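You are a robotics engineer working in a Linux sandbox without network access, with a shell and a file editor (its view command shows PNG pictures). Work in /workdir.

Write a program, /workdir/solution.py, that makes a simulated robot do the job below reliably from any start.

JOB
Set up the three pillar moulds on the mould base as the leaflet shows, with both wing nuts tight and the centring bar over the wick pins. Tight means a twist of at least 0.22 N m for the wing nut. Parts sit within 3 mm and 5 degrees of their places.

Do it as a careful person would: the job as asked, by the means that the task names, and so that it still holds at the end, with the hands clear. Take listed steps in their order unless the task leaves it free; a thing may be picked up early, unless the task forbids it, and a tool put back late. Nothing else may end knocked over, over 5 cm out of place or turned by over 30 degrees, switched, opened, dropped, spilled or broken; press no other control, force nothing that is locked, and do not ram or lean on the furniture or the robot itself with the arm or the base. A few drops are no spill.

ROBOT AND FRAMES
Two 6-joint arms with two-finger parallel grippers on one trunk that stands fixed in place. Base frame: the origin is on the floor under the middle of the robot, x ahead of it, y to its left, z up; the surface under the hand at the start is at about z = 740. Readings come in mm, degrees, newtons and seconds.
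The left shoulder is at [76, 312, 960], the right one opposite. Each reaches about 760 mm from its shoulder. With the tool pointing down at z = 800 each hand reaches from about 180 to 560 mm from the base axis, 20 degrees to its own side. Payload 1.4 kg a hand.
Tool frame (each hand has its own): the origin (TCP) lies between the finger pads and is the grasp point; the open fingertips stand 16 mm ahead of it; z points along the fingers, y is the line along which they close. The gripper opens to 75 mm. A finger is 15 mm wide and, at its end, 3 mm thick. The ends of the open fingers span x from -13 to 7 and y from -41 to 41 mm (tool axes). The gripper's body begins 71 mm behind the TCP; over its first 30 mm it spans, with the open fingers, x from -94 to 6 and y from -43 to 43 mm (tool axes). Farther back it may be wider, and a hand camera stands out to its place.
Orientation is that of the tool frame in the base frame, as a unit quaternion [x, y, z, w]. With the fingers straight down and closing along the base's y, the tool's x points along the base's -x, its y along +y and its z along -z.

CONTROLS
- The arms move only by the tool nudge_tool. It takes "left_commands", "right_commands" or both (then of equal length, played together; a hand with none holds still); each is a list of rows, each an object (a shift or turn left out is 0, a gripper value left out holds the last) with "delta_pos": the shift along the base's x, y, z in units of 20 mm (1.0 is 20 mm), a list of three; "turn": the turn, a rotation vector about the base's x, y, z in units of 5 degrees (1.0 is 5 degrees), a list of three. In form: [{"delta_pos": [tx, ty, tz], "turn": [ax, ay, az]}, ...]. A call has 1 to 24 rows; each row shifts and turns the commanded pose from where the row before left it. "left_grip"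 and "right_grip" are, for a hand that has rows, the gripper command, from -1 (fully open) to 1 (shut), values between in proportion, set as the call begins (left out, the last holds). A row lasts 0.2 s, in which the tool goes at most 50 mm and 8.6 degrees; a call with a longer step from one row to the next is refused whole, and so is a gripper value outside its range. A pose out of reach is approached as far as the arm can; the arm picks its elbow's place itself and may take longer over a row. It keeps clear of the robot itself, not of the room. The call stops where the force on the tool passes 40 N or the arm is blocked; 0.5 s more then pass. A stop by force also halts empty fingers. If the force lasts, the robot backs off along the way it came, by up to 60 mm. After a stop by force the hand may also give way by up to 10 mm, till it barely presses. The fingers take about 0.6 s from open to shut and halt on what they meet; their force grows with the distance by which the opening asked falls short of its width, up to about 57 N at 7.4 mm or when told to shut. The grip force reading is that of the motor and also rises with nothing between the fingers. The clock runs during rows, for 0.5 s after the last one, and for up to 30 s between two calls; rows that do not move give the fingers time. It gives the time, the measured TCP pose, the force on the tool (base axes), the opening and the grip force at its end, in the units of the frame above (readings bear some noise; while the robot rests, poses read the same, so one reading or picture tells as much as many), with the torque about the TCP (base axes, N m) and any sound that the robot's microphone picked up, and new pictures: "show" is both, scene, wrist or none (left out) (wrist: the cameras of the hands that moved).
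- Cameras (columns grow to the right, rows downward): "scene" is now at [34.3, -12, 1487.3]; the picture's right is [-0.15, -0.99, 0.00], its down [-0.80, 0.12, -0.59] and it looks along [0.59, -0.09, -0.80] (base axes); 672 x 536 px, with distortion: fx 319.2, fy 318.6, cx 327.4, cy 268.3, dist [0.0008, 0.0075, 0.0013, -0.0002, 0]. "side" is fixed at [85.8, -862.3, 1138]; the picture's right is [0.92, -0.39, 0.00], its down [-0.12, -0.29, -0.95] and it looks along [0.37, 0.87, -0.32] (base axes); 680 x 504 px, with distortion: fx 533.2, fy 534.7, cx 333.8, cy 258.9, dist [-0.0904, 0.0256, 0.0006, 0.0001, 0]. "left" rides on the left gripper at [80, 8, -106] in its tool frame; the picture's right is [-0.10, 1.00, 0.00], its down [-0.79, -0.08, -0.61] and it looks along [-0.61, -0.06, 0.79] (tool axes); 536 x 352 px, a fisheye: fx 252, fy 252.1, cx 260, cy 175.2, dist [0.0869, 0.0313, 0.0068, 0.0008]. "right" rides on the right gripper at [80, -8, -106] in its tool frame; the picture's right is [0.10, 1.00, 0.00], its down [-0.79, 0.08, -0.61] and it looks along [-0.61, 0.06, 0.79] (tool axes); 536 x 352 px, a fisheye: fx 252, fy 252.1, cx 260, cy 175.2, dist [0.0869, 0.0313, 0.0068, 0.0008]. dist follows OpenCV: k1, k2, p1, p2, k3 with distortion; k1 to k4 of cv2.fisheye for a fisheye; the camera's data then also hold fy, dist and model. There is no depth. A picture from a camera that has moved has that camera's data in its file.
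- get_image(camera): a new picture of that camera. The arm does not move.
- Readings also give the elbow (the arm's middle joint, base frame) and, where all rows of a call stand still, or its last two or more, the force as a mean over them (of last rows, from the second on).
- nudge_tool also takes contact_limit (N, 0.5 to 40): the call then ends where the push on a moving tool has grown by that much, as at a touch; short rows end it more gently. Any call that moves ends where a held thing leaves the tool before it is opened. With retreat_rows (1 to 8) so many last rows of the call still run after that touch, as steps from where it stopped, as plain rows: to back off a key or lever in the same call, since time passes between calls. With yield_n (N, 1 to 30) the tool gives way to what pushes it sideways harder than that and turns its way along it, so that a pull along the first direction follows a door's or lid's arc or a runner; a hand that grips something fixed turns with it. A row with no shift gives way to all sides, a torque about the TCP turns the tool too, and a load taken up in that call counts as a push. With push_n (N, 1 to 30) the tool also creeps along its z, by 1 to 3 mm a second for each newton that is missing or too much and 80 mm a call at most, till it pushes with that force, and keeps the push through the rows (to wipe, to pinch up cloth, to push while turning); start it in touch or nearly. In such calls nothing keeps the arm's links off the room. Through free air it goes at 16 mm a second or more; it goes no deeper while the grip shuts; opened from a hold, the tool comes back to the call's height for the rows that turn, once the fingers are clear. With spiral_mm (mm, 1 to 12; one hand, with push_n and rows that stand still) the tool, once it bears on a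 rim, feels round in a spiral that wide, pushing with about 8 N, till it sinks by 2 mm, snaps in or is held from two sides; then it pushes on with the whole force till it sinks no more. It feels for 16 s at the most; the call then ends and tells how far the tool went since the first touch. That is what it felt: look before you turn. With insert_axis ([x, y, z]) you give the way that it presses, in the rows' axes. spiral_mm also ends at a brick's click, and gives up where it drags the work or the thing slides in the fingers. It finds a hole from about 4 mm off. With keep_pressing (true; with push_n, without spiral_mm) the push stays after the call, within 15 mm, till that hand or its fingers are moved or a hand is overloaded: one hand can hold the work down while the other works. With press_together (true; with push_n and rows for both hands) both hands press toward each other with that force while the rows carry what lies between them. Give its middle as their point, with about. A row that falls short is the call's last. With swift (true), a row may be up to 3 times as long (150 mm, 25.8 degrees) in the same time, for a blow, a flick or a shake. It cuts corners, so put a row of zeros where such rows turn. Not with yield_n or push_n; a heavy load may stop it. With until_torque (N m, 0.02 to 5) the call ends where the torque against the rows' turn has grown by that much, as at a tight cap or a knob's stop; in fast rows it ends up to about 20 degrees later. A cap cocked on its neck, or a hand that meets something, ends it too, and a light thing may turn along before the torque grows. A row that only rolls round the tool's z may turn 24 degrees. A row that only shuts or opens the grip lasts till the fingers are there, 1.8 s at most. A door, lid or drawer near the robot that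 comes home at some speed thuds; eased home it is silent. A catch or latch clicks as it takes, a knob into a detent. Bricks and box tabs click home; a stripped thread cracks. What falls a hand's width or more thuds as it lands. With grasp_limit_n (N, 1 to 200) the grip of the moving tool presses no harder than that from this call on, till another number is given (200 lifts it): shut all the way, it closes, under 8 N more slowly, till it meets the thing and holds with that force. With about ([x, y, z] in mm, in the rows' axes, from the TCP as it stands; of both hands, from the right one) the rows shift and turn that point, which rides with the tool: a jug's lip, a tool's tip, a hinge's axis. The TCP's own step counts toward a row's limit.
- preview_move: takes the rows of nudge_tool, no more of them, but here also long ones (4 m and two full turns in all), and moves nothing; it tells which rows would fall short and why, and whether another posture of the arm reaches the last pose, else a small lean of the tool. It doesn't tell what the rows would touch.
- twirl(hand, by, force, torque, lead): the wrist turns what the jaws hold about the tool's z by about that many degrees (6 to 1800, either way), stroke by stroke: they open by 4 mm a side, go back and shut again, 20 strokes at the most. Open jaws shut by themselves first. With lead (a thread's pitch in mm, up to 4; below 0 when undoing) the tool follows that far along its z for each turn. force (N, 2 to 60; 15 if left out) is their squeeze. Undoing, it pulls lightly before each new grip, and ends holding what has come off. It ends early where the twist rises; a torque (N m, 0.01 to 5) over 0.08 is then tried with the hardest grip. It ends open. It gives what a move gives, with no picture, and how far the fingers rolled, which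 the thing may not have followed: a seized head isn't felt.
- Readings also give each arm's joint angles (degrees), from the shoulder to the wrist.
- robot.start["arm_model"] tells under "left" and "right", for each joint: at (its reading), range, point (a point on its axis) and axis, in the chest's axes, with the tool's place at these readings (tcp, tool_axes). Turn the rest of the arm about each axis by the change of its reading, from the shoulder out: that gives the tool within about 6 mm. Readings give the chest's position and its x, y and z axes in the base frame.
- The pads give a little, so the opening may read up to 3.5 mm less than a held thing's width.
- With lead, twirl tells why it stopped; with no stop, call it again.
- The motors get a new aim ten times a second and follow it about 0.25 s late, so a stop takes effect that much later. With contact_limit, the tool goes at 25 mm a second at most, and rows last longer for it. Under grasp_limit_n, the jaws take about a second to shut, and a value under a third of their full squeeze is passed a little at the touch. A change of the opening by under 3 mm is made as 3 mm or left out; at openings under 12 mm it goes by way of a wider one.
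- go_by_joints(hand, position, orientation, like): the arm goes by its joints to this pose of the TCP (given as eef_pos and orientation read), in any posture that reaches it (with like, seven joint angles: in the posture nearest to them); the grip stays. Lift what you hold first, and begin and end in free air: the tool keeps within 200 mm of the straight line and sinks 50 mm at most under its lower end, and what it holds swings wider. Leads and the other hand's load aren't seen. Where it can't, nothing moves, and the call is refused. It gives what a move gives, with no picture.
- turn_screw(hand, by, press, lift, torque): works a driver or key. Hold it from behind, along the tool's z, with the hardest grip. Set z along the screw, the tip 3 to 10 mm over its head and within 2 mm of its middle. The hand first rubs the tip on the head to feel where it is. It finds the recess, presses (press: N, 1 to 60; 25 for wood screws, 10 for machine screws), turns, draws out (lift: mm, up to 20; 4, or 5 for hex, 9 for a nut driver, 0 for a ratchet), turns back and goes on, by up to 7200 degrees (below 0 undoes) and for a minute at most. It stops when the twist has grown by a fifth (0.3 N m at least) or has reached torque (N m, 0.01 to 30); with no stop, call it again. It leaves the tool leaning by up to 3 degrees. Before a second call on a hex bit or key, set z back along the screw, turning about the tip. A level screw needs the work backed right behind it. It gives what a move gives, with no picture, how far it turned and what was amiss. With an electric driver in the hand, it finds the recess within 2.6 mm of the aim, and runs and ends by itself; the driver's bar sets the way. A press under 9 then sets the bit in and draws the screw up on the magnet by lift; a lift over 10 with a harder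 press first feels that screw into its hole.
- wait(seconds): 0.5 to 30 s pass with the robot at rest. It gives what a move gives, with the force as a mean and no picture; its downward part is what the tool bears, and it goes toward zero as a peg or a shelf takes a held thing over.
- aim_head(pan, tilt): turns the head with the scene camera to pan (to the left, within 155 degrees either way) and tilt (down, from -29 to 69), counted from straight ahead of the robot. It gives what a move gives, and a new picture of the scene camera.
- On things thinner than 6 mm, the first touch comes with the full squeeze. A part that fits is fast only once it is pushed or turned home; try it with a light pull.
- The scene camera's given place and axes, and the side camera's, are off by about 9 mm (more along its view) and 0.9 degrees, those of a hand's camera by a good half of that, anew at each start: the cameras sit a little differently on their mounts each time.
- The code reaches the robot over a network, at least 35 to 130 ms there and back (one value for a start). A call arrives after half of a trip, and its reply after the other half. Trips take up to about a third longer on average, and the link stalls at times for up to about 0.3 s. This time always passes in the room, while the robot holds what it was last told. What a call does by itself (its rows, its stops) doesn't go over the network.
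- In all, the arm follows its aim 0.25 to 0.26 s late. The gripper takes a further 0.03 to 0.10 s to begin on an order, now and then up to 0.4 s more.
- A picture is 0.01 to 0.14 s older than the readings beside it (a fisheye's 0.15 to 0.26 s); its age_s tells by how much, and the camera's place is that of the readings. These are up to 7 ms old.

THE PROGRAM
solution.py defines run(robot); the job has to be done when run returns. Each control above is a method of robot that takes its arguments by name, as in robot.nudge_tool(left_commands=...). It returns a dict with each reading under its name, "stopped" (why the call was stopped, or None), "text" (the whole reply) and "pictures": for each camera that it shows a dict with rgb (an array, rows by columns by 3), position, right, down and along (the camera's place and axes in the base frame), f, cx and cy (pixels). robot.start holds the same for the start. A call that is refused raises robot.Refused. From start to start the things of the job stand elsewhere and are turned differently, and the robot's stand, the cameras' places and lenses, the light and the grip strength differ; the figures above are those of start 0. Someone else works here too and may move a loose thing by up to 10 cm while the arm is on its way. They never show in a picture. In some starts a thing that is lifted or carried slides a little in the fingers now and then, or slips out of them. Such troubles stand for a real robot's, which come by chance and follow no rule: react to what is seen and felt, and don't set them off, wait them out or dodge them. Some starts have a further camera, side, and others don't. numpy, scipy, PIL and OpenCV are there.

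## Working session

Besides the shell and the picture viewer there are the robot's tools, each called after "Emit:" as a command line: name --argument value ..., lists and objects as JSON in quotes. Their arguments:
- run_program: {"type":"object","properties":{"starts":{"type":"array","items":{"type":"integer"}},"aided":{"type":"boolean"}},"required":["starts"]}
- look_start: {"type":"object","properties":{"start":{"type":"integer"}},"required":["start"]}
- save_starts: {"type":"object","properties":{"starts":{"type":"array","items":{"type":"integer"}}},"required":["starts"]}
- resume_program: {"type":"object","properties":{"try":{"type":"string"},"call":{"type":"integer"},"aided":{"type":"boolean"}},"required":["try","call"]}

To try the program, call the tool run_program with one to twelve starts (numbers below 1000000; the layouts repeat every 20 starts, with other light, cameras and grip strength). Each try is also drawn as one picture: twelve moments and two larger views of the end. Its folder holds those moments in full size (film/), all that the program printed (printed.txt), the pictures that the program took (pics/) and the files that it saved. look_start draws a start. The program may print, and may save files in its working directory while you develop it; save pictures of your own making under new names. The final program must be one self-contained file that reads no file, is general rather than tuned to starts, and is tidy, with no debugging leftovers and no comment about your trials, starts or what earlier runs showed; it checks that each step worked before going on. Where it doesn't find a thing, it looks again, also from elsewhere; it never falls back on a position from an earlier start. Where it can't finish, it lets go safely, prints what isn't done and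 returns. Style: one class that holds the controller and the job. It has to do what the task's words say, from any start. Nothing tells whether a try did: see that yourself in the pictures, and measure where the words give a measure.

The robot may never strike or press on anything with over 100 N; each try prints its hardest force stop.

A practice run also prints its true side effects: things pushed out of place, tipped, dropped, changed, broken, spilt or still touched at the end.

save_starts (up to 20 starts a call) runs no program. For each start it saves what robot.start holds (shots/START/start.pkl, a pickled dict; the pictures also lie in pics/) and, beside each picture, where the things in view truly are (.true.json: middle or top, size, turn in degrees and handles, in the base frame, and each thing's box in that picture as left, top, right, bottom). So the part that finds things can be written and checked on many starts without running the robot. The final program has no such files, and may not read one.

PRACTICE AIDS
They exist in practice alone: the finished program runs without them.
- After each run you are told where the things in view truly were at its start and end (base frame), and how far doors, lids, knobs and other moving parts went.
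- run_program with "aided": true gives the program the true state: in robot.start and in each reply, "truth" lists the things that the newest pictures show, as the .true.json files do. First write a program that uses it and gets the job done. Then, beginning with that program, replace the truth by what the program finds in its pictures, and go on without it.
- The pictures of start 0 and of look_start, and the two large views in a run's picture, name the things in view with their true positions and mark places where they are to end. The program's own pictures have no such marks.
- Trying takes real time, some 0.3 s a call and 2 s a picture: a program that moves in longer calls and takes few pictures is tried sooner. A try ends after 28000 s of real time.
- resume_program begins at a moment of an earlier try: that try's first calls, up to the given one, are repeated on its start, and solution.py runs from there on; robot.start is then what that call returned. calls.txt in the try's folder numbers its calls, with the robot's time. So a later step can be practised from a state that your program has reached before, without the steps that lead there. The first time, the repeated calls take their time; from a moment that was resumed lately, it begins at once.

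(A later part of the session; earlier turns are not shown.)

```bash
cd /workdir; wc -l src/*.py; cat mk.py; cat src/vis.py
```

```text
  303 src/ctl.py
  118 src/find.py
  246 src/job.py
  150 src/kin.py
   46 src/seek.py
  141 src/shapes.py
  316 src/vis.py
 1320 total
# mk.py script.py [run call]
import sys,base64
def body(f):
    t=open(f).read(); return (t.split('#--\n',1)[1] if '#--\n' in t else t).strip('\n')
main='\n\n\n'.join(body('src/'+f+'.py') for f in ('vis','kin','shapes','seek','ctl'))+'\n\n'+body('src/find.py')+'\n\n'+body('src/job.py')+'\n'
open('core.py','w').write(main)
main+=''
st='STATE = START = None'
if len(sys.argv)>2:
    b=lambda f:base64.b64encode(open(f'runs/{sys.argv[2]}/{f}.pkl','rb').read()).decode()
    st=f"STATE = '{b('state'+sys.argv[3])}'\nSTART = '{b('start')}'"
open('solution.py','w').write(main+'\n\n\n'+st+'\n'+body('devtail.py')+'\n'+body(sys.argv[1])+'\n')
from functools import lru_cache
from types import SimpleNamespace as Bag

import cv2
import numpy as np
from scipy.optimize import least_squares
from scipy.spatial import ConvexHull
from scipy.spatial.transform import Rotation

X, Y, Z = np.eye(3)
CHANNELS = {None: [1, 1, 1, 0, 0, 0], 'red': np.eye(6)[3], 'blue': np.eye(6)[4], 'brass': np.eye(6)[5]}


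def unit(v):
    v = np.asarray(v, float)
    return v / (np.linalg.norm(v, axis=-1, keepdims=True) + 1e-12)


def turn(v):
    """Rotation matrix of a rotation vector in degrees."""
    return cv2.Rodrigues(np.radians(np.asarray(v, float)))[0]


def turn_of(R):
    return Rotation.from_matrix(R).as_rotvec(degrees=True)


def frame(p=(0, 0, 0), R=None):
    T = np.eye(4)
    T[:3, 3] = p
    if R is not None:
        T[:3, :3] = R
    return T


def inv(T):
    return frame(-T[:3, 3] @ T[:3, :3], T[:3, :3].T)


def put(T, P):
    return np.asarray(P, float) @ T[:3, :3].T + T[:3, 3]


def moved(T, d):
    """T shifted by d[:3] and turned by d[3:] about its own origin, in outer axes."""
    return frame(T[:3, 3] + d[:3], turn(d[3:]) @ T[:3, :3])


def gap(A, B):
    """The d with moved(B, d) == A."""
    return np.r_[A[:3, 3] - B[:3, 3], turn_of(A[:3, :3] @ B[:3, :3].T)]


def spin(axis, degrees):
    """Rotation matrices about one axis for an array of angles."""
    K = np.cross(np.eye(3), axis)
    a = np.radians(degrees)[..., None, None]
    return np.eye(3) + np.sin(a) * K + (1 - np.cos(a)) * (K @ K)


def angle(axis, a, b):
    """The angle from a to b about the axis, in degrees."""
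    return np.degrees(np.arctan2(np.cross(a, b) @ axis, (a * b).sum(-1) - (a @ axis) * (b @ axis)))


def wrap(degrees, period=360):
    return (degrees + period / 2) % period - period / 2


def frames(p, R):
    """An array of poses from arrays of places and axes."""
    T = np.zeros(np.broadcast_shapes(np.shape(p)[:-1], np.shape(R)[:-2]) + (4, 4))
    T[..., :3, :3], T[..., :3, 3], T[..., 3, 3] = R, p, 1
    return T


def spread(*axes):
    """All combinations of the given values, one flat array for each axis."""
    return [a.ravel() for a in np.meshgrid(*(np.asarray(a, float) for a in axes), indexing='ij')]


def solid(points, sign=1, style='step', pitch=3.0, tint=None):
    """A convex body (sign 1) or cavity (sign -1) with sample points along its edges."""
    points = np.asarray(points, float)
    hull = ConvexHull(points)
    normals = hull.equations[:, :3]
    rows = []
    for i, face in enumerate(hull.simplices):
        for k, j in enumerate(hull.neighbors[i]):
            if j > i and normals[i] @ normals[j] < .99999:
                a, b = points[np.delete(face, k)]
                length = np.linalg.norm(b - a)
                n = max(1, round(length / pitch))
                rows += [np.r_[a + (b - a) * (s + .5) / n, (b - a) / length, normals[i], normals[j], length / n]
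                         for s in range(n)]
    return Bag(sign=sign, style=style, tint=tint, planes=np.unique(hull.equations.round(5), axis=0), edges=np.array(rows),
               points=points[hull.vertices], centre=points.mean(0),
               reach=np.linalg.norm(points - points.mean(0), axis=1).max())


def ring(r, z, x=0., n=None):
    a = np.linspace(0, 2 * np.pi, n or (48 if r > 12 else 24 if r > 3 else 16), endpoint=False)
    r = r / np.cos(a[1] / 2) ** .7
    return np.c_[x + r * np.cos(a), r * np.sin(a), z + 0 * a]


def rod(r, z0, z1, x=0., r1=None, **more):
    low = ring(r, z0, x)
    return solid(np.r_[low, ring(r1 or r, z1, x, len(low))], **more)


def box(xs, ys, zs, **more):
    return solid([(x, y, z) for x in xs for y in ys for z in zs], **more)


def depth_in(solids, P, D, start=.15, end=None):
    """How much material the rays P + t D pass for t from start to end."""
    total = np.zeros(len(P))
    end = np.full(len(P), 1e4) if end is None else end
    for s in solids:
        w = s.centre - P
        near = np.flatnonzero((w * w).sum(1) - (w * D).sum(1) ** 2 < s.reach ** 2)
        if len(near):
            rate = D[near] @ s.planes[:, :3].T
            t = -(P[near] @ s.planes[:, :3].T + s.planes[:, 3]) / np.where(abs(rate) < 1e-9, 1e-9, rate)
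            t0 = np.maximum(np.where(rate <= -1e-9, t, -1e9).max(1), start)
            t1 = np.minimum(np.where(rate > -1e-9, t, 1e9).min(1), end[near])
            total[near] += s.sign * np.maximum(t1 - t0, 0)
    return total


def make_view(pic, white=1.):
    """A picture with its camera, its colours divided by the camera's cast, and a map of each tint."""
    rgb = pic['rgb']
    axes = Rotation.from_matrix(np.array([pic['right'], pic['down'], pic['along']], float).T).as_matrix()
    v = Bag(rgb=rgb, T=frame(pic['position'], axes), f=np.array([pic['f'], pic.get('fy', pic['f'])]),
            c=np.array([pic['cx'], pic['cy']]), k=np.array(pic.get('dist', np.zeros(5)), float),
            fish=pic.get('model') == 'fisheye', size=np.array(rgb.shape[1::-1]))
    smooth = cv2.GaussianBlur((rgb / white).astype(np.float32), (0, 0), .6)
    r, g, b = np.moveaxis(smooth, 2, 0)
    level = np.percentile(g, 80)
    v.dark = (smooth.max(2) < .55 * level) & (np.ptp(smooth, axis=2) < .12 * level)
    v.lab = np.dstack([(r + g + b) / 3, 1.6 * (r - g), 1.1 * ((r + g) / 2 - b)]) * np.float32(180 / level)
    total = r + g + b + .15 * level
    v.tints = {'red': (r - g) / total / .33, 'blue': (b - r) / total / .3, 'brass': (np.minimum(r, g) - b) / total / .24}
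    v.channels = np.dstack([v.lab, *(np.minimum(t, 1.1) * 120 for t in v.tints.values())])
    v.tints['wood'] = np.minimum((r - b) / total / .1, 3 - 4 * v.tints['red'])
    v.tints['grey'] = np.minimum(1.3 - (2 * g - r - b) / total / .03, 2 - abs(r - b) / total / .04)
    v.tints['gold'] = (v.tints['brass'] - .55) / .25
    v.tints['shade'] = 2 - g / level / .4
    v.free = np.ones(rgb.shape[:2], np.uint8)
    return v


def lens(v, C):
    """Pixels of points given in the camera's frame."""
    k = v.k
    if v.fish:
        r = np.hypot(C[..., 0], C[..., 1]) + 1e-9
        t = np.minimum(np.arctan2(r, C[..., 2]), 1.6)
        m = t * np.polyval([k[3], k[2], k[1], k[0], 1], t * t) / r
        return C[..., :2] * m[..., None] * v.f + v.c
    x, y = np.moveaxis(np.clip(C[..., :2] / np.maximum(C[..., 2:], 1), -2, 2), -1, 0)
    rr = x * x + y * y
    m = np.polyval([k[4], k[1], k[0], 1], rr)
    return np.stack([x * m + 2 * k[2] * x * y + k[3] * (rr + 2 * x * x),
                     y * m + 2 * k[3] * x * y + k[2] * (rr + 2 * y * y)], -1) * v.f + v.c


def pixel(v, P):
    return lens(v, put(inv(v.T), P))


def ray(v, uv):
    uv = np.asarray(uv, float)
    w = (uv - v.c) / v.f
    for _ in range(40):
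        r = np.linalg.norm(w, axis=-1, keepdims=True) + 1e-9
        C = np.concatenate([w * np.sin(r) / r, np.cos(r)] if v.fish else [w, r * 0 + 1], -1)
        w = w + .5 * (uv - lens(v, C * 100)) / v.f
    return unit(C) @ v.T[:3, :3].T


def at_height(v, uv, z):
    d = ray(v, uv)
    return v.T[:3, 3] + d * ((z - v.T[2, 3]) / np.minimum(d[..., 2], -.05))[..., None]


def sample(image, uv):
    flat = uv.reshape(-1, 2).astype(np.float32)
    flat = np.r_[flat, np.zeros((-len(flat) % 512, 2), np.float32)].reshape(-1, 512, 2)
    out = cv2.remap(image, flat, None, cv2.INTER_LINEAR, borderMode=cv2.BORDER_REPLICATE)
    return out.reshape((-1,) + image.shape[2:])[:uv.size // 2].reshape(uv.shape[:-1] + image.shape[2:])


def edges_seen(v, shape, T, bodies):
    """The edge points of a shape at T that the view should show; of a tinted shape only its silhouette."""
    eye = put(inv(T), v.T[:3, 3])
    rows = []
    for s in shape:
        if s.style:
            e = s.edges
            d = eye - e[:, :3]
            limb = (d * e[:, 6:9]).sum(1) * (d * e[:, 9:12]).sum(1) < 0
            sharp = (e[:, 6:9] * e[:, 9:12]).sum(1) < .8
            keep = sharp & ~limb if s.tint and s.sign < 0 else limb if s.tint or s.style == 'limb' else sharp | (limb & (s.sign > 0))
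            if s.style in ('line', 'top'):
                keep = e[:, 2] > s.points[:, 2].max() - .01
            e = e[keep]
            rows.append(np.c_[put(T, e[:, :3]), e[:, 3:6] @ T[:3, :3].T, e[:, 12], np.tile([s.style == 'line', *CHANNELS[s.tint]], (len(e), 1))])
    e = np.concatenate(rows)
    uv = pixel(v, e[:, :3])
    ok = ((uv > 3) & (uv < v.size - 4)).all(1)
    ok[ok] = v.free[tuple(uv[ok, ::-1].round().astype(int).T)] > 0
    for body, at in bodies:
        Q = put(inv(at), e[ok, :3])
        D = put(inv(at), v.T[:3, 3]) - Q
        start = -300 if body is shape and shape[0].tint else .15
        ok[ok] = depth_in(body, Q, unit(D), start, np.linalg.norm(D, axis=1)) < .3
    return e[ok]


def outline(v, shape, T, others=(), mates=()):
    """What the view should show of a shape at T and of the mates that are fixed to it, with the others in the way."""
    bodies = [(shape, T), *((mate, T @ at) for mate, at in mates)]
    e = np.concatenate([edges_seen(v, *body, [*bodies, *others]) for body in bodies])
    uv = pixel(v, e[:, :3])
    along = pixel(v, e[:, :3] + .1 * e[:, 3:6]) - uv
    return Bag(P=put(inv(T), e[:, :3]), uv=uv, normal=unit(along[:, ::-1] * [1, -1]), line=e[:, 7] > 0, channels=e[:, 8:],
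               span=np.minimum(np.linalg.norm(along, axis=1) * 10 * e[:, 6], 6))


def profiles(v, o, reach):
    """Edge strength across each outline point, every half pixel."""
    s = np.arange(-2 * reach - 3, 2 * reach + 3.1) / 2
    along = o.normal[:, ::-1] * [1, -1]
    uv = o.uv[:, None, None] + o.normal[:, None, None] * s[:, None, None] + along[:, None, None] * np.c_[[-1, 0, 1]]
    I = sample(v.channels, uv).mean(2) * o.channels[:, None]
    step = np.linalg.norm(I[:, 4:-2] - I[:, 2:-4], axis=2)
    dip = np.maximum(np.minimum(I[:, 6:, 0], I[:, :-6, 0]) - I[:, 3:-3, 0], 0)
    dip = np.where(dip > 0, (I[:, 6:, 0] + I[:, :-6, 0]) / 2 - I[:, 3:-3, 0], 0)
    return s[3:-3], np.where(o.line[:, None], dip, step)


def match(v, o, reach):
    """The nearest clear edge across each outline point: its offset in pixels and its weight."""
    s, g = profiles(v, o, reach)
    mid, before, after = g[:, 1:-1], g[:, :-2], g[:, 2:]
    worth = (mid >= before) * (mid > after) * mid / (mid + 12) * np.exp(-(s[1:-1] / reach) ** 2)
    i = np.arange(len(g)), worth.argmax(1)
    offset = s[1:-1][i[1]] + .25 * (after[i] - before[i]) / np.maximum(2 * mid[i] - before[i] - after[i], 1e-3)
    weight = (worth[i] > 0) * mid[i] ** 2 / (mid[i] ** 2 + 36)
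    return np.clip(offset, -reach, reach), weight


def fit(views, shape, T, doubt, others=(), reaches=(5, 3, 2, 2), prior=None, slack=.01, mates=()):
    """Move the shape till its edges lie on those in the views.

    doubt is how far (mm, degrees) the prior may be off; each view may be shifted by about slack mm."""
    prior = T if prior is None else prior
    n = 6 + 2 * len(views)
    stiff = np.diag([0] * 6 + [(np.linalg.norm(v.T[:3, 3] - T[:3, 3]) / v.f[0] / slack) ** 2 for v in views for _ in 'uv'])
    stiff[:6, :6] = np.diag(1 / np.array(doubt, float) ** 2) if np.ndim(doubt) == 1 else np.linalg.inv(doubt)
    shifts = np.zeros((len(views), 2))
    for reach in reaches:
        rows, misses, weights, spans = [], [], [], []
        for i, v in enumerate(views):
            o = outline(v, shape, T, others, mates)
            if len(o.P) > 5:
                A = np.zeros((len(o.P), n))
                A[:, :6] = np.transpose([((pixel(v, put(moved(T, d), o.P)) - o.uv) * o.normal).sum(1) * 20
                                         for d in np.eye(6) / 20])
                A[:, 6 + 2 * i:8 + 2 * i] = o.normal
                o.uv = o.uv + shifts[i]
                offset, weight = match(v, o, reach)
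                rows, misses, weights, spans = rows + [A], misses + [-offset], weights + [weight], spans + [o.span]
        if not rows:
            return Bag(T=T, score=0., seen=0., info=stiff[:6, :6])
        A, r, weight, span = map(np.concatenate, (rows, misses, weights, spans))
        d = np.zeros(n)
        for soft in (reach / 2, reach / 3, reach / 4, reach / 5):
            w = .5 * weight * span / (1 + ((r + A @ d) / soft) ** 2)
            info = A.T @ (A * w[:, None]) + stiff
            d = -np.linalg.solve(info, A.T @ (w * r) + stiff @ np.r_[gap(T, prior), shifts.ravel()])
        T, shifts = moved(T, d[:6]), shifts + d[6:].reshape(-1, 2)
    return Bag(T=T, score=(weight * span) @ np.exp(-(r + A @ d) ** 2) / span.sum(), seen=span.sum(),
               info=np.linalg.inv(np.linalg.inv(info)[:6, :6]))


def grain(image):
    """Edge direction as a doubled-angle vector that saturates with contrast."""
    gx, gy = (cv2.Sobel(image, -1, *d).reshape(image.shape[:2] + (-1,)) / 8 for d in ((1, 0), (0, 1)))
    return np.dstack([(gx * gx - gy * gy).sum(2), 2 * (gx * gy).sum(2)]) / ((gx * gx + gy * gy).sum(2) + 30)[..., None]


def slide(views, shape, T, reach, others=(), mates=(), turns=(0,), level=False):
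    """Try shifts within reach pixels, across the line of sight or on the level; gives the pose that the views bear out best."""
    outlines = [outline(v, shape, T, others, mates) for v in views]
    P = np.concatenate([o.P for o in outlines])
    if len(P) < 6:
        return T
    middle, last = put(T, P).mean(0), views[-1]
    axis = Z if level else unit(middle - last.T[:3, 3])
    across = unit(np.cross(axis, X if level else last.T[:3, 1]))
    a, b, spins = spread(*[np.arange(-reach, reach + .1, 1.5)] * 2, turns)
    R = spin(axis, spins)
    shifts = (np.outer(a, across) + np.outer(b, np.cross(axis, across))) * np.linalg.norm(middle - last.T[:3, 3]) / last.f[0]
    poses, votes = frames(middle + shifts - R @ middle, R) @ T, 0
    for v, o in zip(views, outlines):
        if len(o.P):
            if not hasattr(v, 'grain'):
                v.grain = cv2.GaussianBlur(grain(v.lab) * v.free[..., None], (0, 0), 1.2)
            doubled = np.c_[o.normal[:, 0] ** 2 - o.normal[:, 1] ** 2, 2 * o.normal.prod(1)] * o.span[:, None]
            uv = pixel(v, o.P @ poses[:, :3, :3].swapaxes(1, 2) + poses[:, None, :3, 3])
            votes = votes + np.einsum('snk,nk->s', sample(v.grain, uv), doubled)
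    return poses[np.argmax(votes * (1 - .15 * (a * a + b * b) / reach ** 2))]
```

```bash
cd /workdir; cat src/kin.py src/shapes.py src/seek.py
```

```text
from vis import *
#--
JOINTS = [0, 1, 3, 4, 5, 6]
STIFFNESS = np.radians([80, 80, 80, 10, 10, 10]) * 1000
SAG = np.array([0, .03, .03, .3, .75, .5])


def reading(reply, side):
    return frame(reply[side + '_eef_pos'], Rotation.from_quat(reply[side + '_orientation']).as_matrix())


def make_arm(start, side):
    model = start['arm_model'][side]
    chest = frame(start['chest position'], np.array(start['chest axes']).T)
    arm = Bag(side=side, at=np.array(model['at'])[JOINTS], limits=np.array(model['range'])[JOINTS],
              points=put(chest, model['point'])[JOINTS], axes=unit(model['axis'])[JOINTS] @ chest[:3, :3].T,
              home=chest @ frame(model['tcp'], Rotation.from_matrix(np.array(model['tool_axes']).T).as_matrix()))
    arm.wrist = arm.points[5] + arm.axes[5] * ((arm.points[4] - arm.points[5]) @ arm.axes[5])
    return arm


def links(arm, q):
    """How far each of the six links has moved from its place in the arm's model; q may be an array of postures."""
    q = np.asarray(q, float)
    out = np.zeros((6,) + q.shape[:-1] + (4, 4))
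    out[..., 3, 3] = 1
    for i, (point, axis) in enumerate(zip(arm.points, arm.axes)):
        R = spin(axis, q[..., i] - arm.at[i])
        out[i, ..., :3, :3], out[i, ..., :3, 3] = R, point - R @ point
        if i:
            out[i] = out[i - 1] @ out[i]
    return out


def forward(arm, q):
    return links(arm, q)[5] @ arm.home


def inverse(arm, T):
    """The elbow-up joint angles for one or many tool poses; the elbow is straight where the arm is too short."""
    up, pitch, _, _, swing, roll = arm.axes
    foot, shoulder, elbow, forearm = arm.points[:4]

    def apply(R, v):
        return (R @ v[..., None])[..., 0]
    G = T @ inv(arm.home)
    wrist = G[..., :3, :3] @ arm.wrist + G[..., :3, 3] - foot
    outward = np.cross(up, pitch) * np.sign(np.cross(up, pitch) @ (arm.wrist - foot))
    q1 = angle(up, outward, wrist)
    R = spin(up, -q1) @ G[..., :3, :3]
    lean = angle(pitch, roll, R @ roll)
    R = spin(pitch, -lean) @ R
    q5 = angle(swing, roll, R @ roll)
    q6 = angle(roll, swing, spin(swing, -q5) @ R @ swing)
    span = apply(spin(up, -q1), wrist) + foot - spin(pitch, lean) @ (arm.wrist - forearm) - shoulder
    upper, lower = elbow - shoulder, forearm - elbow
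    a, b = np.linalg.norm(upper), np.linalg.norm(lower)
    cos = ((span * span).sum(-1) - a * a - b * b) / (2 * a * b)
    bend = angle(pitch, upper, lower)
    q3 = np.sign(bend) * np.degrees(np.arccos(np.clip(cos, -1, 1))) - bend
    q2 = angle(pitch, upper + spin(pitch, q3) @ lower, span)
    middle = arm.limits.mean(1)
    return middle + wrap(arm.at + np.stack([q1, q2, q3, lean - q2 - q3, q5, q6], -1) - middle)


def gravity(arm, q):
    """The torque (N m) of the arm's own weight at each joint."""
    L = links(arm, q)
    p = arm.points
    masses = [(1, .6, (p[1] + p[2]) / 2), (1, .7, p[2]), (2, .5, (p[2] + p[3]) / 2), (2, .4, p[3]), (3, .4, p[4]),
              (4, .4, p[5]), (5, .7, put(arm.home, [-35, 0, -85]))]
    torque = np.zeros(np.shape(q))
    for i in range(1, 6):
        lever = sum(kg * (L[k] @ [*at, 1] - L[i] @ [*p[i], 1]) for k, kg, at in masses if k >= i)[..., :3]
        torque[..., i] = (np.cross(lever, -.0098 * Z) * (L[i][..., :3, :3] @ arm.axes[i])).sum(-1)
    return torque


def strain(arm, q, point, force):
    """How far the joints' aims must lie beyond the joints for the arm to push on a point with a force."""
    L = links(arm, q)
    levers = point - np.einsum('nij,nj->ni', L[:, :3], np.c_[arm.points, np.ones(6)])
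    return (np.cross(levers, force) * np.einsum('nij,nj->ni', L[:, :3, :3], arm.axes)).sum(1) / STIFFNESS


def set_errors(arm, errors):
    """Take on the errors of the camera's mount, the joints' zeros, their sag and the arm's foot."""
    mount, arm.offset, sag, foot = errors
    arm.mount = arm.given @ frame(mount[:3], turn(mount[3:]))
    arm.sag = SAG + sag
    arm.foot = arm.stand = frame(arm.points[0] + foot[:3], turn(foot[3:] - .9 * Y)) @ frame(-arm.points[0])


def carried(arm, q, play=0):
    """Where the tool truly is at these joint readings."""
    return arm.foot @ forward(arm, q + play + arm.offset + arm.sag * gravity(arm, q))


def joints(arm, T):
    """The joint readings at which the tool truly is at these poses."""
    q = inverse(arm, inv(arm.foot) @ T)
    return q - arm.offset - arm.sag * gravity(arm, q)


def between(A, B, step=30., degrees=6.):
    """Poses on the straight way from A to B, without A."""
    d = gap(B, A)
    n = int(max(np.linalg.norm(d[:3]) / step, np.linalg.norm(d[3:]) / degrees)) + 1
    return np.array([moved(A, d * (i + 1) / n) for i in range(n)])


def pointing(azimuth, tilt=0., roll=0.):
    """Tool axes that point down, leaning toward the azimuth by tilt and rolled about the tool's own z."""
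    return spin(Z, azimuth) @ spin(Y, 180 - np.asarray(tilt, float)) @ spin(Z, roll)


def room(arm, q):
    """How many degrees the postures keep from the joints' limits and from a stretched elbow."""
    limits = arm.limits + [[0, 0], [0, 0], [26, -18], [0, 0], [15, -15], [0, 0]]
    return np.minimum(q - limits[:, 0], limits[:, 1] - q).min(-1)


@lru_cache
def hand_balls(opening):
    """Balls (x, y, z, radius) in the tool frame that fill the hand, the more amply the farther from its tips."""
    balls = []
    for z in (14.5, 11, 7, 2, -4, -11, -19, -28, -38, -48):
        r = np.interp(z, [-48, -36, -11, 16], [12.5, 9, 3.8, 1.4])
        back = np.interp(z, [-45, -38, -24, 0, 16], [-97, -70, -42, -21, -7.6])
        for x in np.linspace(back + r, 6.5 - r, int((6.5 - back) / max(1.8 * r, 4)) + 1):
            balls += [(x, side * (opening / 2 + r), z, r) for side in (-1, 1)]
    balls += [(x, y, -60, 15) for x in (-82, -58, -33, -8) for y in (-32, -11, 11, 32)]
    balls += [(x, y, -84, 15) for x in (-82, -45, -8) for y in (-30, 0, 30)]
    balls += [(-44, 0, z, 32) for z in (-110, -140, -170)] + [(85, 0, -117, 26), (50, 0, -120, 14), (15, 0, -120, 16)]
    balls = np.array(balls, float)
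    balls[:, 3] += .03 * (14.5 - balls[:, 2])
    return balls


def distance(thing, P):
    """Signed distance of points from a thing's blocks (middle, half sizes, whether round about z)."""
    Q = put(inv(thing.T), P)
    least = np.full(Q.shape[:-1], 1e3)
    for block in thing.blocks:
        d = abs(Q - block[:3])
        if block[6]:
            d[..., 0], d[..., 1] = np.hypot(d[..., 0], d[..., 1]), -1e3
        d -= block[3:6]
        least = np.minimum(least, np.linalg.norm(np.maximum(d, 0), axis=-1) + np.minimum(d.max(-1), 0))
    return least
from kin import *
#--
TABLE, BOARD = 740., 749.
SIZES = {'large': (60, 28.5), 'medium': (0, 24.5), 'small': (-60, 20.5)}
POST, DECK, FLOOR, SHOULDER, STUD = 106., 20., 18.5, 101.8, 116.
SEAL_FLOOR, PIN_FOOT = 22.5, 5.
ROUND = frames(np.zeros(3), spin(Z, np.arange(0, 360, 15)))


def block(xs, ys, zs):
    return [np.mean(xs), np.mean(ys), np.mean(zs), np.ptp(xs) / 2, np.ptp(ys) / 2, np.ptp(zs) / 2, 0]


def drum(r, z0, z1, x=0.):
    return [x, 0, (z0 + z1) / 2, r, r, (z1 - z0) / 2, 1]


def make_thing(kind, shape, blocks, **more):
    return Bag(**{'kind': kind, 'name': kind, 'shape': shape, 'blocks': np.array(blocks, float), 'T': None,
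                  'seat': None, 'footprint': None, 'sure': .6, 'push': 4, 'shake': 3, 'leans': [0], 'give': [1.2, .3, 1.2, .7, 1.5, .7], **more})


def grasp(at, tilt, width, yaw=0., pad=(-2, 0, 5), cost=0.):
    """A way to hold a part: the pads' point lies at a point of the part, the tool leans about its closing line."""
    R = pointing(yaw, tilt)
    return Bag(T=frame(at - R @ pad, R), pad=np.array(pad, float), width=width, touch=False, cost=cost + ((tilt - 8) / 25) ** 2)


def tip_grasp(at, tilt, width, yaw=0., cost=0., middle=False):
    """A grasp with the very tips, whose lowest corner comes down to the point's height."""
    x = np.interp(tilt, [-40, 0, 40], [-7, -2.5, 3] if middle else [-6.5, -1, 5.5])
    lift = max((6.5 - x) * np.sin(np.radians(tilt)), (-7.6 - x) * np.sin(np.radians(tilt)))
    return grasp(at + Z * lift, tilt, width, yaw, (x, 0, 16), cost)


def corners(part):
    return np.concatenate([s.points for s in part.shape if s.sign > 0])


def middle_of(part, T):
    return put(T, Z * np.ptp(corners(part)[:, 2]) / 2)


def resting(part, lean):
    """The pose of a part that rests on the origin, leaning by so much about its x."""
    T = frame(R=turn(X * lean))
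    points = put(T, corners(part))
    return frame(-np.r_[(points.min(0) + points.max(0))[:2] / 2, points[:, 2].min()]) @ T


def make_base():
    shape = [box((-120, 120), (-41.8, 41.8), (0, DECK))]
    blocks = [block((-120, 120), (-42, 42), (0, DECK))]
    for x, r in SIZES.values():
        shape += [rod(r + 1.1, 16.75, DECK, x, sign=-1, style=None), rod(r + 1.1, 18.74, 18.75, x, sign=0, style='line'),
                  rod(2.3, 6, 16.75, x, sign=-1, style='top')]
    for x in (-POST, POST):
        shape += [rod(8.75, DECK, SHOULDER, x), rod(3.8, SHOULDER, 113.5, x)]
        blocks += [drum(9, DECK, SHOULDER, x), drum(4, SHOULDER, STUD, x)]
    return make_thing('base', shape, blocks, looks=[(0, 14, 'grey', range(0, 180, 4))])


def make_board(name, *ledges):
    sides = [((-130, 130), (-110, 110), (0, 9)), *ledges]
    return make_thing('board', [box(*s, pitch=6) for s in sides], [block(*s) for s in sides], name=name,
                      looks=[(0, 5, 'wood', range(-15, 16, 3))])


def make_leaflet():
    sheet = solid([(x + t, y, z) for x, z in ((0, 0), (147, 258)) for t in (0, 2) for y in (-210, 210)], pitch=8, style='limb')
    steps = [block((z * .57 - 10, 200), (-215, 215), (z, z + 30)) for z in range(0, 260, 30)]
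    return make_thing('leaflet', [sheet], steps, footprint=[(x, y) for x in (0, 60) for y in (-212, 212)],
                      looks=[(0, -4, 'grey', range(-24, 25, 3))])


def make_tray():
    return make_thing('tray', [box((-152, 152), (-104, 104), (0, 48), pitch=8)], [block((-160, 160), (-112, 112), (0, 58))],
                      footprint=ring(1, 0)[:, :2] * [130, 90], looks=[(0, 30, 'red', [0])], sure=.45)


def make_seal(size):
    x, r = SIZES[size]
    shape = [rod(r, 0, 13, tint='red'), rod(2.4, 0, 4, sign=-1, style=None), rod(r - 3.2, 4, 13, sign=-1, style=None)]
    grasps = [tip_grasp(np.array([0, side * (r - 1.6), 6.]), tilt, 3, middle=True) for side in (-1, 1) for tilt in (-24, -12, 0, 12, 24, 36, 46)]
    return make_thing('seal', shape, [drum(r, 0, 13)], name=size + ' seal', home=frame([x, 0, FLOOR]), same=ROUND,
                      grasps=grasps, rise=7, mouth=1.5, force=20, give=[2.5, .4, 1.2, 2, 2, .5], looks=[(0, 13, 'red', [0])])


def make_pin(size):
    shape = [rod(2, 0, 126)]
    grasps = [grasp(Z * z, tilt, 4, cost=(z - 70) / 8) for tilt in range(6, 67, 10) for z in (70, 85, 100)]
    return make_thing('pin', shape, [drum(2, 0, 126)], name=size + ' wick pin', home=frame([SIZES[size][0], 0, PIN_FOOT]),
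                      same=ROUND, grasps=grasps, rise=31, mouth=17.5, force=200, push=22, leans=[0, 90],
                      looks=[(90, 2, 'grey', range(0, 180, 3))])


def make_tube(size):
    x, r = SIZES[size]
    shape = [rod(r - 4, 0, 80, style='limb'), rod(r - 5.5, 0, 80, sign=-1)]
    same = np.r_[ROUND, ROUND @ frame(Z * 80, turn(X * 180))]
    return make_thing('tube', shape, [drum(r - 4, 0, 77)], name=size + ' tube', home=frame([x, 0, SEAL_FLOOR]), same=same,
                      grasps=[grasp(Z * 67, tilt, 2 * r - 8) for tilt in range(-48, 85, 12)], rise=122, mouth=9, force=15, shake=5, leans=[0, 90],
                      looks=[(0, 84, 'shade', [0]), (90, r - 6, 'grey', range(0, 180, 10)), (50, 35, 'grey', range(0, 360, 20))])


def make_plate():
    shape = [box((-118, 118), (-28, 28), (0, 6), tint='blue')]
    shape += [rod(r - 6.5, 0, 6, x, sign=-1, tint='blue') for x, r in SIZES.values()]
    shape += [rod(4.5, 0, 6, x, sign=-1, tint='blue') for x in (-POST, POST)]
    grasps = [tip_grasp(np.array([x, 0, -4.]), tilt, 56, yaw, cost=12 + (x / 25) ** 2)
              for x in (-25, 0, 25) for tilt in (-15, 0, 15, 30) for yaw in (0, 180)]
    grasps += [tip_grasp(np.array([27.85, 0, 0]), tilt, 23, yaw, middle=True) for tilt in (-12, 0, 12, 24) for yaw in (90, 270)]
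    return make_thing('plate', shape, [block((-118, 118), (-28, 28), (0, 6))], name='clamp plate',
                      home=frame(Z * SHOULDER), same=np.eye(4)[None], grasps=grasps, rise=42, mouth=14, force=40, shake=5,
                      looks=[(0, 18, 'blue', range(0, 180, 3))])


def make_bar():
    shape = [box((-76, 76), (-8, 8), (0, 12), pitch=2)]
    for x, _ in SIZES.values():
        shape += [rod(2.4, 9.4, 12, x, r1=4.5, sign=-1, style='top'), rod(2.4, 0, 9.4, x, sign=-1, style=None)]
    grasps = [tip_grasp(np.array([x, 0, 2.5]), tilt, 16, cost=(x / 40) ** 2) for x in (-30, 0, 30) for tilt in (-15, 0, 15, 30, 42)]
    return make_thing('bar', shape, [block((-76, 76), (-8, 8), (0, 12))], name='centring bar',
                      home=frame(Z * (SHOULDER + 6)), same=ROUND[::12], grasps=grasps, rise=36, mouth=29, force=20,
                      looks=[(0, z, 'wood', range(0, 180, 3)) for z in (10, 24)])


def make_nut(x):
    wing = [(7.5, 0), (14.8, 5.1), (19.7, 12), (19.1, 18.8), (13, 20), (8, 17.5), (5.4, 9.6)]
    shape = [solid(np.r_[ring(7.5, 0, n=24), ring(6.1, 10, n=24)], tint='brass', pitch=1.5)]
    shape += [solid([(side * a, y, z) for a, z in wing for y in (-1.4, 1.4)], tint='brass', pitch=1.5) for side in (-1, 1)]
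    grasps = [tip_grasp(Z * 7., tilt, 39, 90) for tilt in (-12, 0, 15, 27, 38, 48)]
    for side in (-1, 1):
        rest = frame(R=turn(X * 116 * side)) 
        for tilt in (-35, -30, -15, 0, 15, 30, 42, 47):
            g = tip_grasp(put(rest, Z * 15) - 3 * Z, tilt, 39, 90)
            g.T, g.touch, g.cost = inv(rest) @ g.T, True, g.cost / 3
            grasps.append(g)
    return make_thing('nut', shape, [drum(7.5, 0, 10), block((-19.7, 19.7), (-1.5, 1.5), (3, 20))],
                      name='wing nut', home=frame([x, 0, STUD]), same=ROUND[::12], grasps=grasps, rise=12, mouth=2, force=25, leans=[0, 116],
                      footprint=ring(12, 0)[:, :2], looks=[(0, 8, 'gold', [0])])
from shapes import *
#--
CELL = 2.
GROUND = np.dstack(np.meshgrid(np.arange(150, 900, CELL), np.arange(-820, 640, CELL)))


def colour_cast(pic):
    """The camera's colour cast, judged by the table top, which is the greenest wide thing in sight."""
    v = make_view(pic)
    uv = pixel(v, np.insert(GROUND[::5, ::5].reshape(-1, 2), 2, TABLE, axis=1))
    colours = sample(cv2.blur(v.rgb.astype(np.float32), (5, 5)), uv[((uv > 3) & (uv < v.size - 4)).all(1)])
    colours = colours[(colours.max(1) > 70) & (colours.max(1) < 245)]
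    colours /= colours.sum(1, keepdims=True)
    order = np.argsort(colours[:, 1] - colours[:, 0])
    return np.median(colours[order[len(order) * 7 // 10:]], 0) / [.322, .347, .331]


def chart(views, z, tint):
    """The views laid on the level z and merged into one map of a tint and of the edges' direction."""
    P = np.insert(GROUND, 2, z, axis=2)
    total, weights = 0, .05
    for v in views:
        uv = pixel(v, P)
        sight = v.T[:3, 3] - P
        weight = sample(np.pad(v.free[2:-2, 2:-2], 2), uv) * np.clip(400 * sight[..., 2] / (sight * sight).sum(2), 0, 1) ** 2
        total = total + np.dstack([sample(v.tints[tint].clip(0, 1), uv), grain(sample(v.lab, uv))]) * weight[..., None]
        weights = weights + weight[..., None]
    return (total / weights).astype(np.float32)


def matches(field, footprint, yaws, zone, count):
    """The places in a zone, with their turns, at which a footprint fits a chart best."""
    half = int(np.linalg.norm(footprint, axis=1).max() / CELL) + 8
    scores = []
    for yaw in yaws:
        mask = np.zeros((2 * half + 1,) * 2, np.uint8)
        corners = (footprint @ spin(Z, yaw)[:2, :2].T / CELL + half) * 16
        cv2.fillConvexPoly(mask, cv2.convexHull(corners.astype(np.int32)), 255, cv2.LINE_AA, 4)
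        band = cv2.dilate(mask, cv2.getStructuringElement(cv2.MORPH_ELLIPSE, (13, 13))) - mask
        edges = grain(cv2.GaussianBlur(mask / 4., (0, 0), .8))
        kernel = np.dstack([mask / mask.sum() - .7 * band / band.sum(), edges * 2 / np.linalg.norm(edges, axis=2).sum()])
        scores.append(sum(cv2.filter2D(field[..., i], -1, kernel[..., i], borderType=cv2.BORDER_CONSTANT) for i in range(3)))
    best, turns = np.max(scores, 0), np.argmax(scores, 0)
    peaks = np.argwhere(zone & (best > .25) & (best == cv2.dilate(best, np.ones((11, 11)))))
    peaks = peaks[np.argsort(-best[tuple(peaks.T)])[:count]]
    return [(best[i, j], frame([*GROUND[i, j], 0], spin(Z, yaws[turns[i, j]]))) for i, j in peaks]
```

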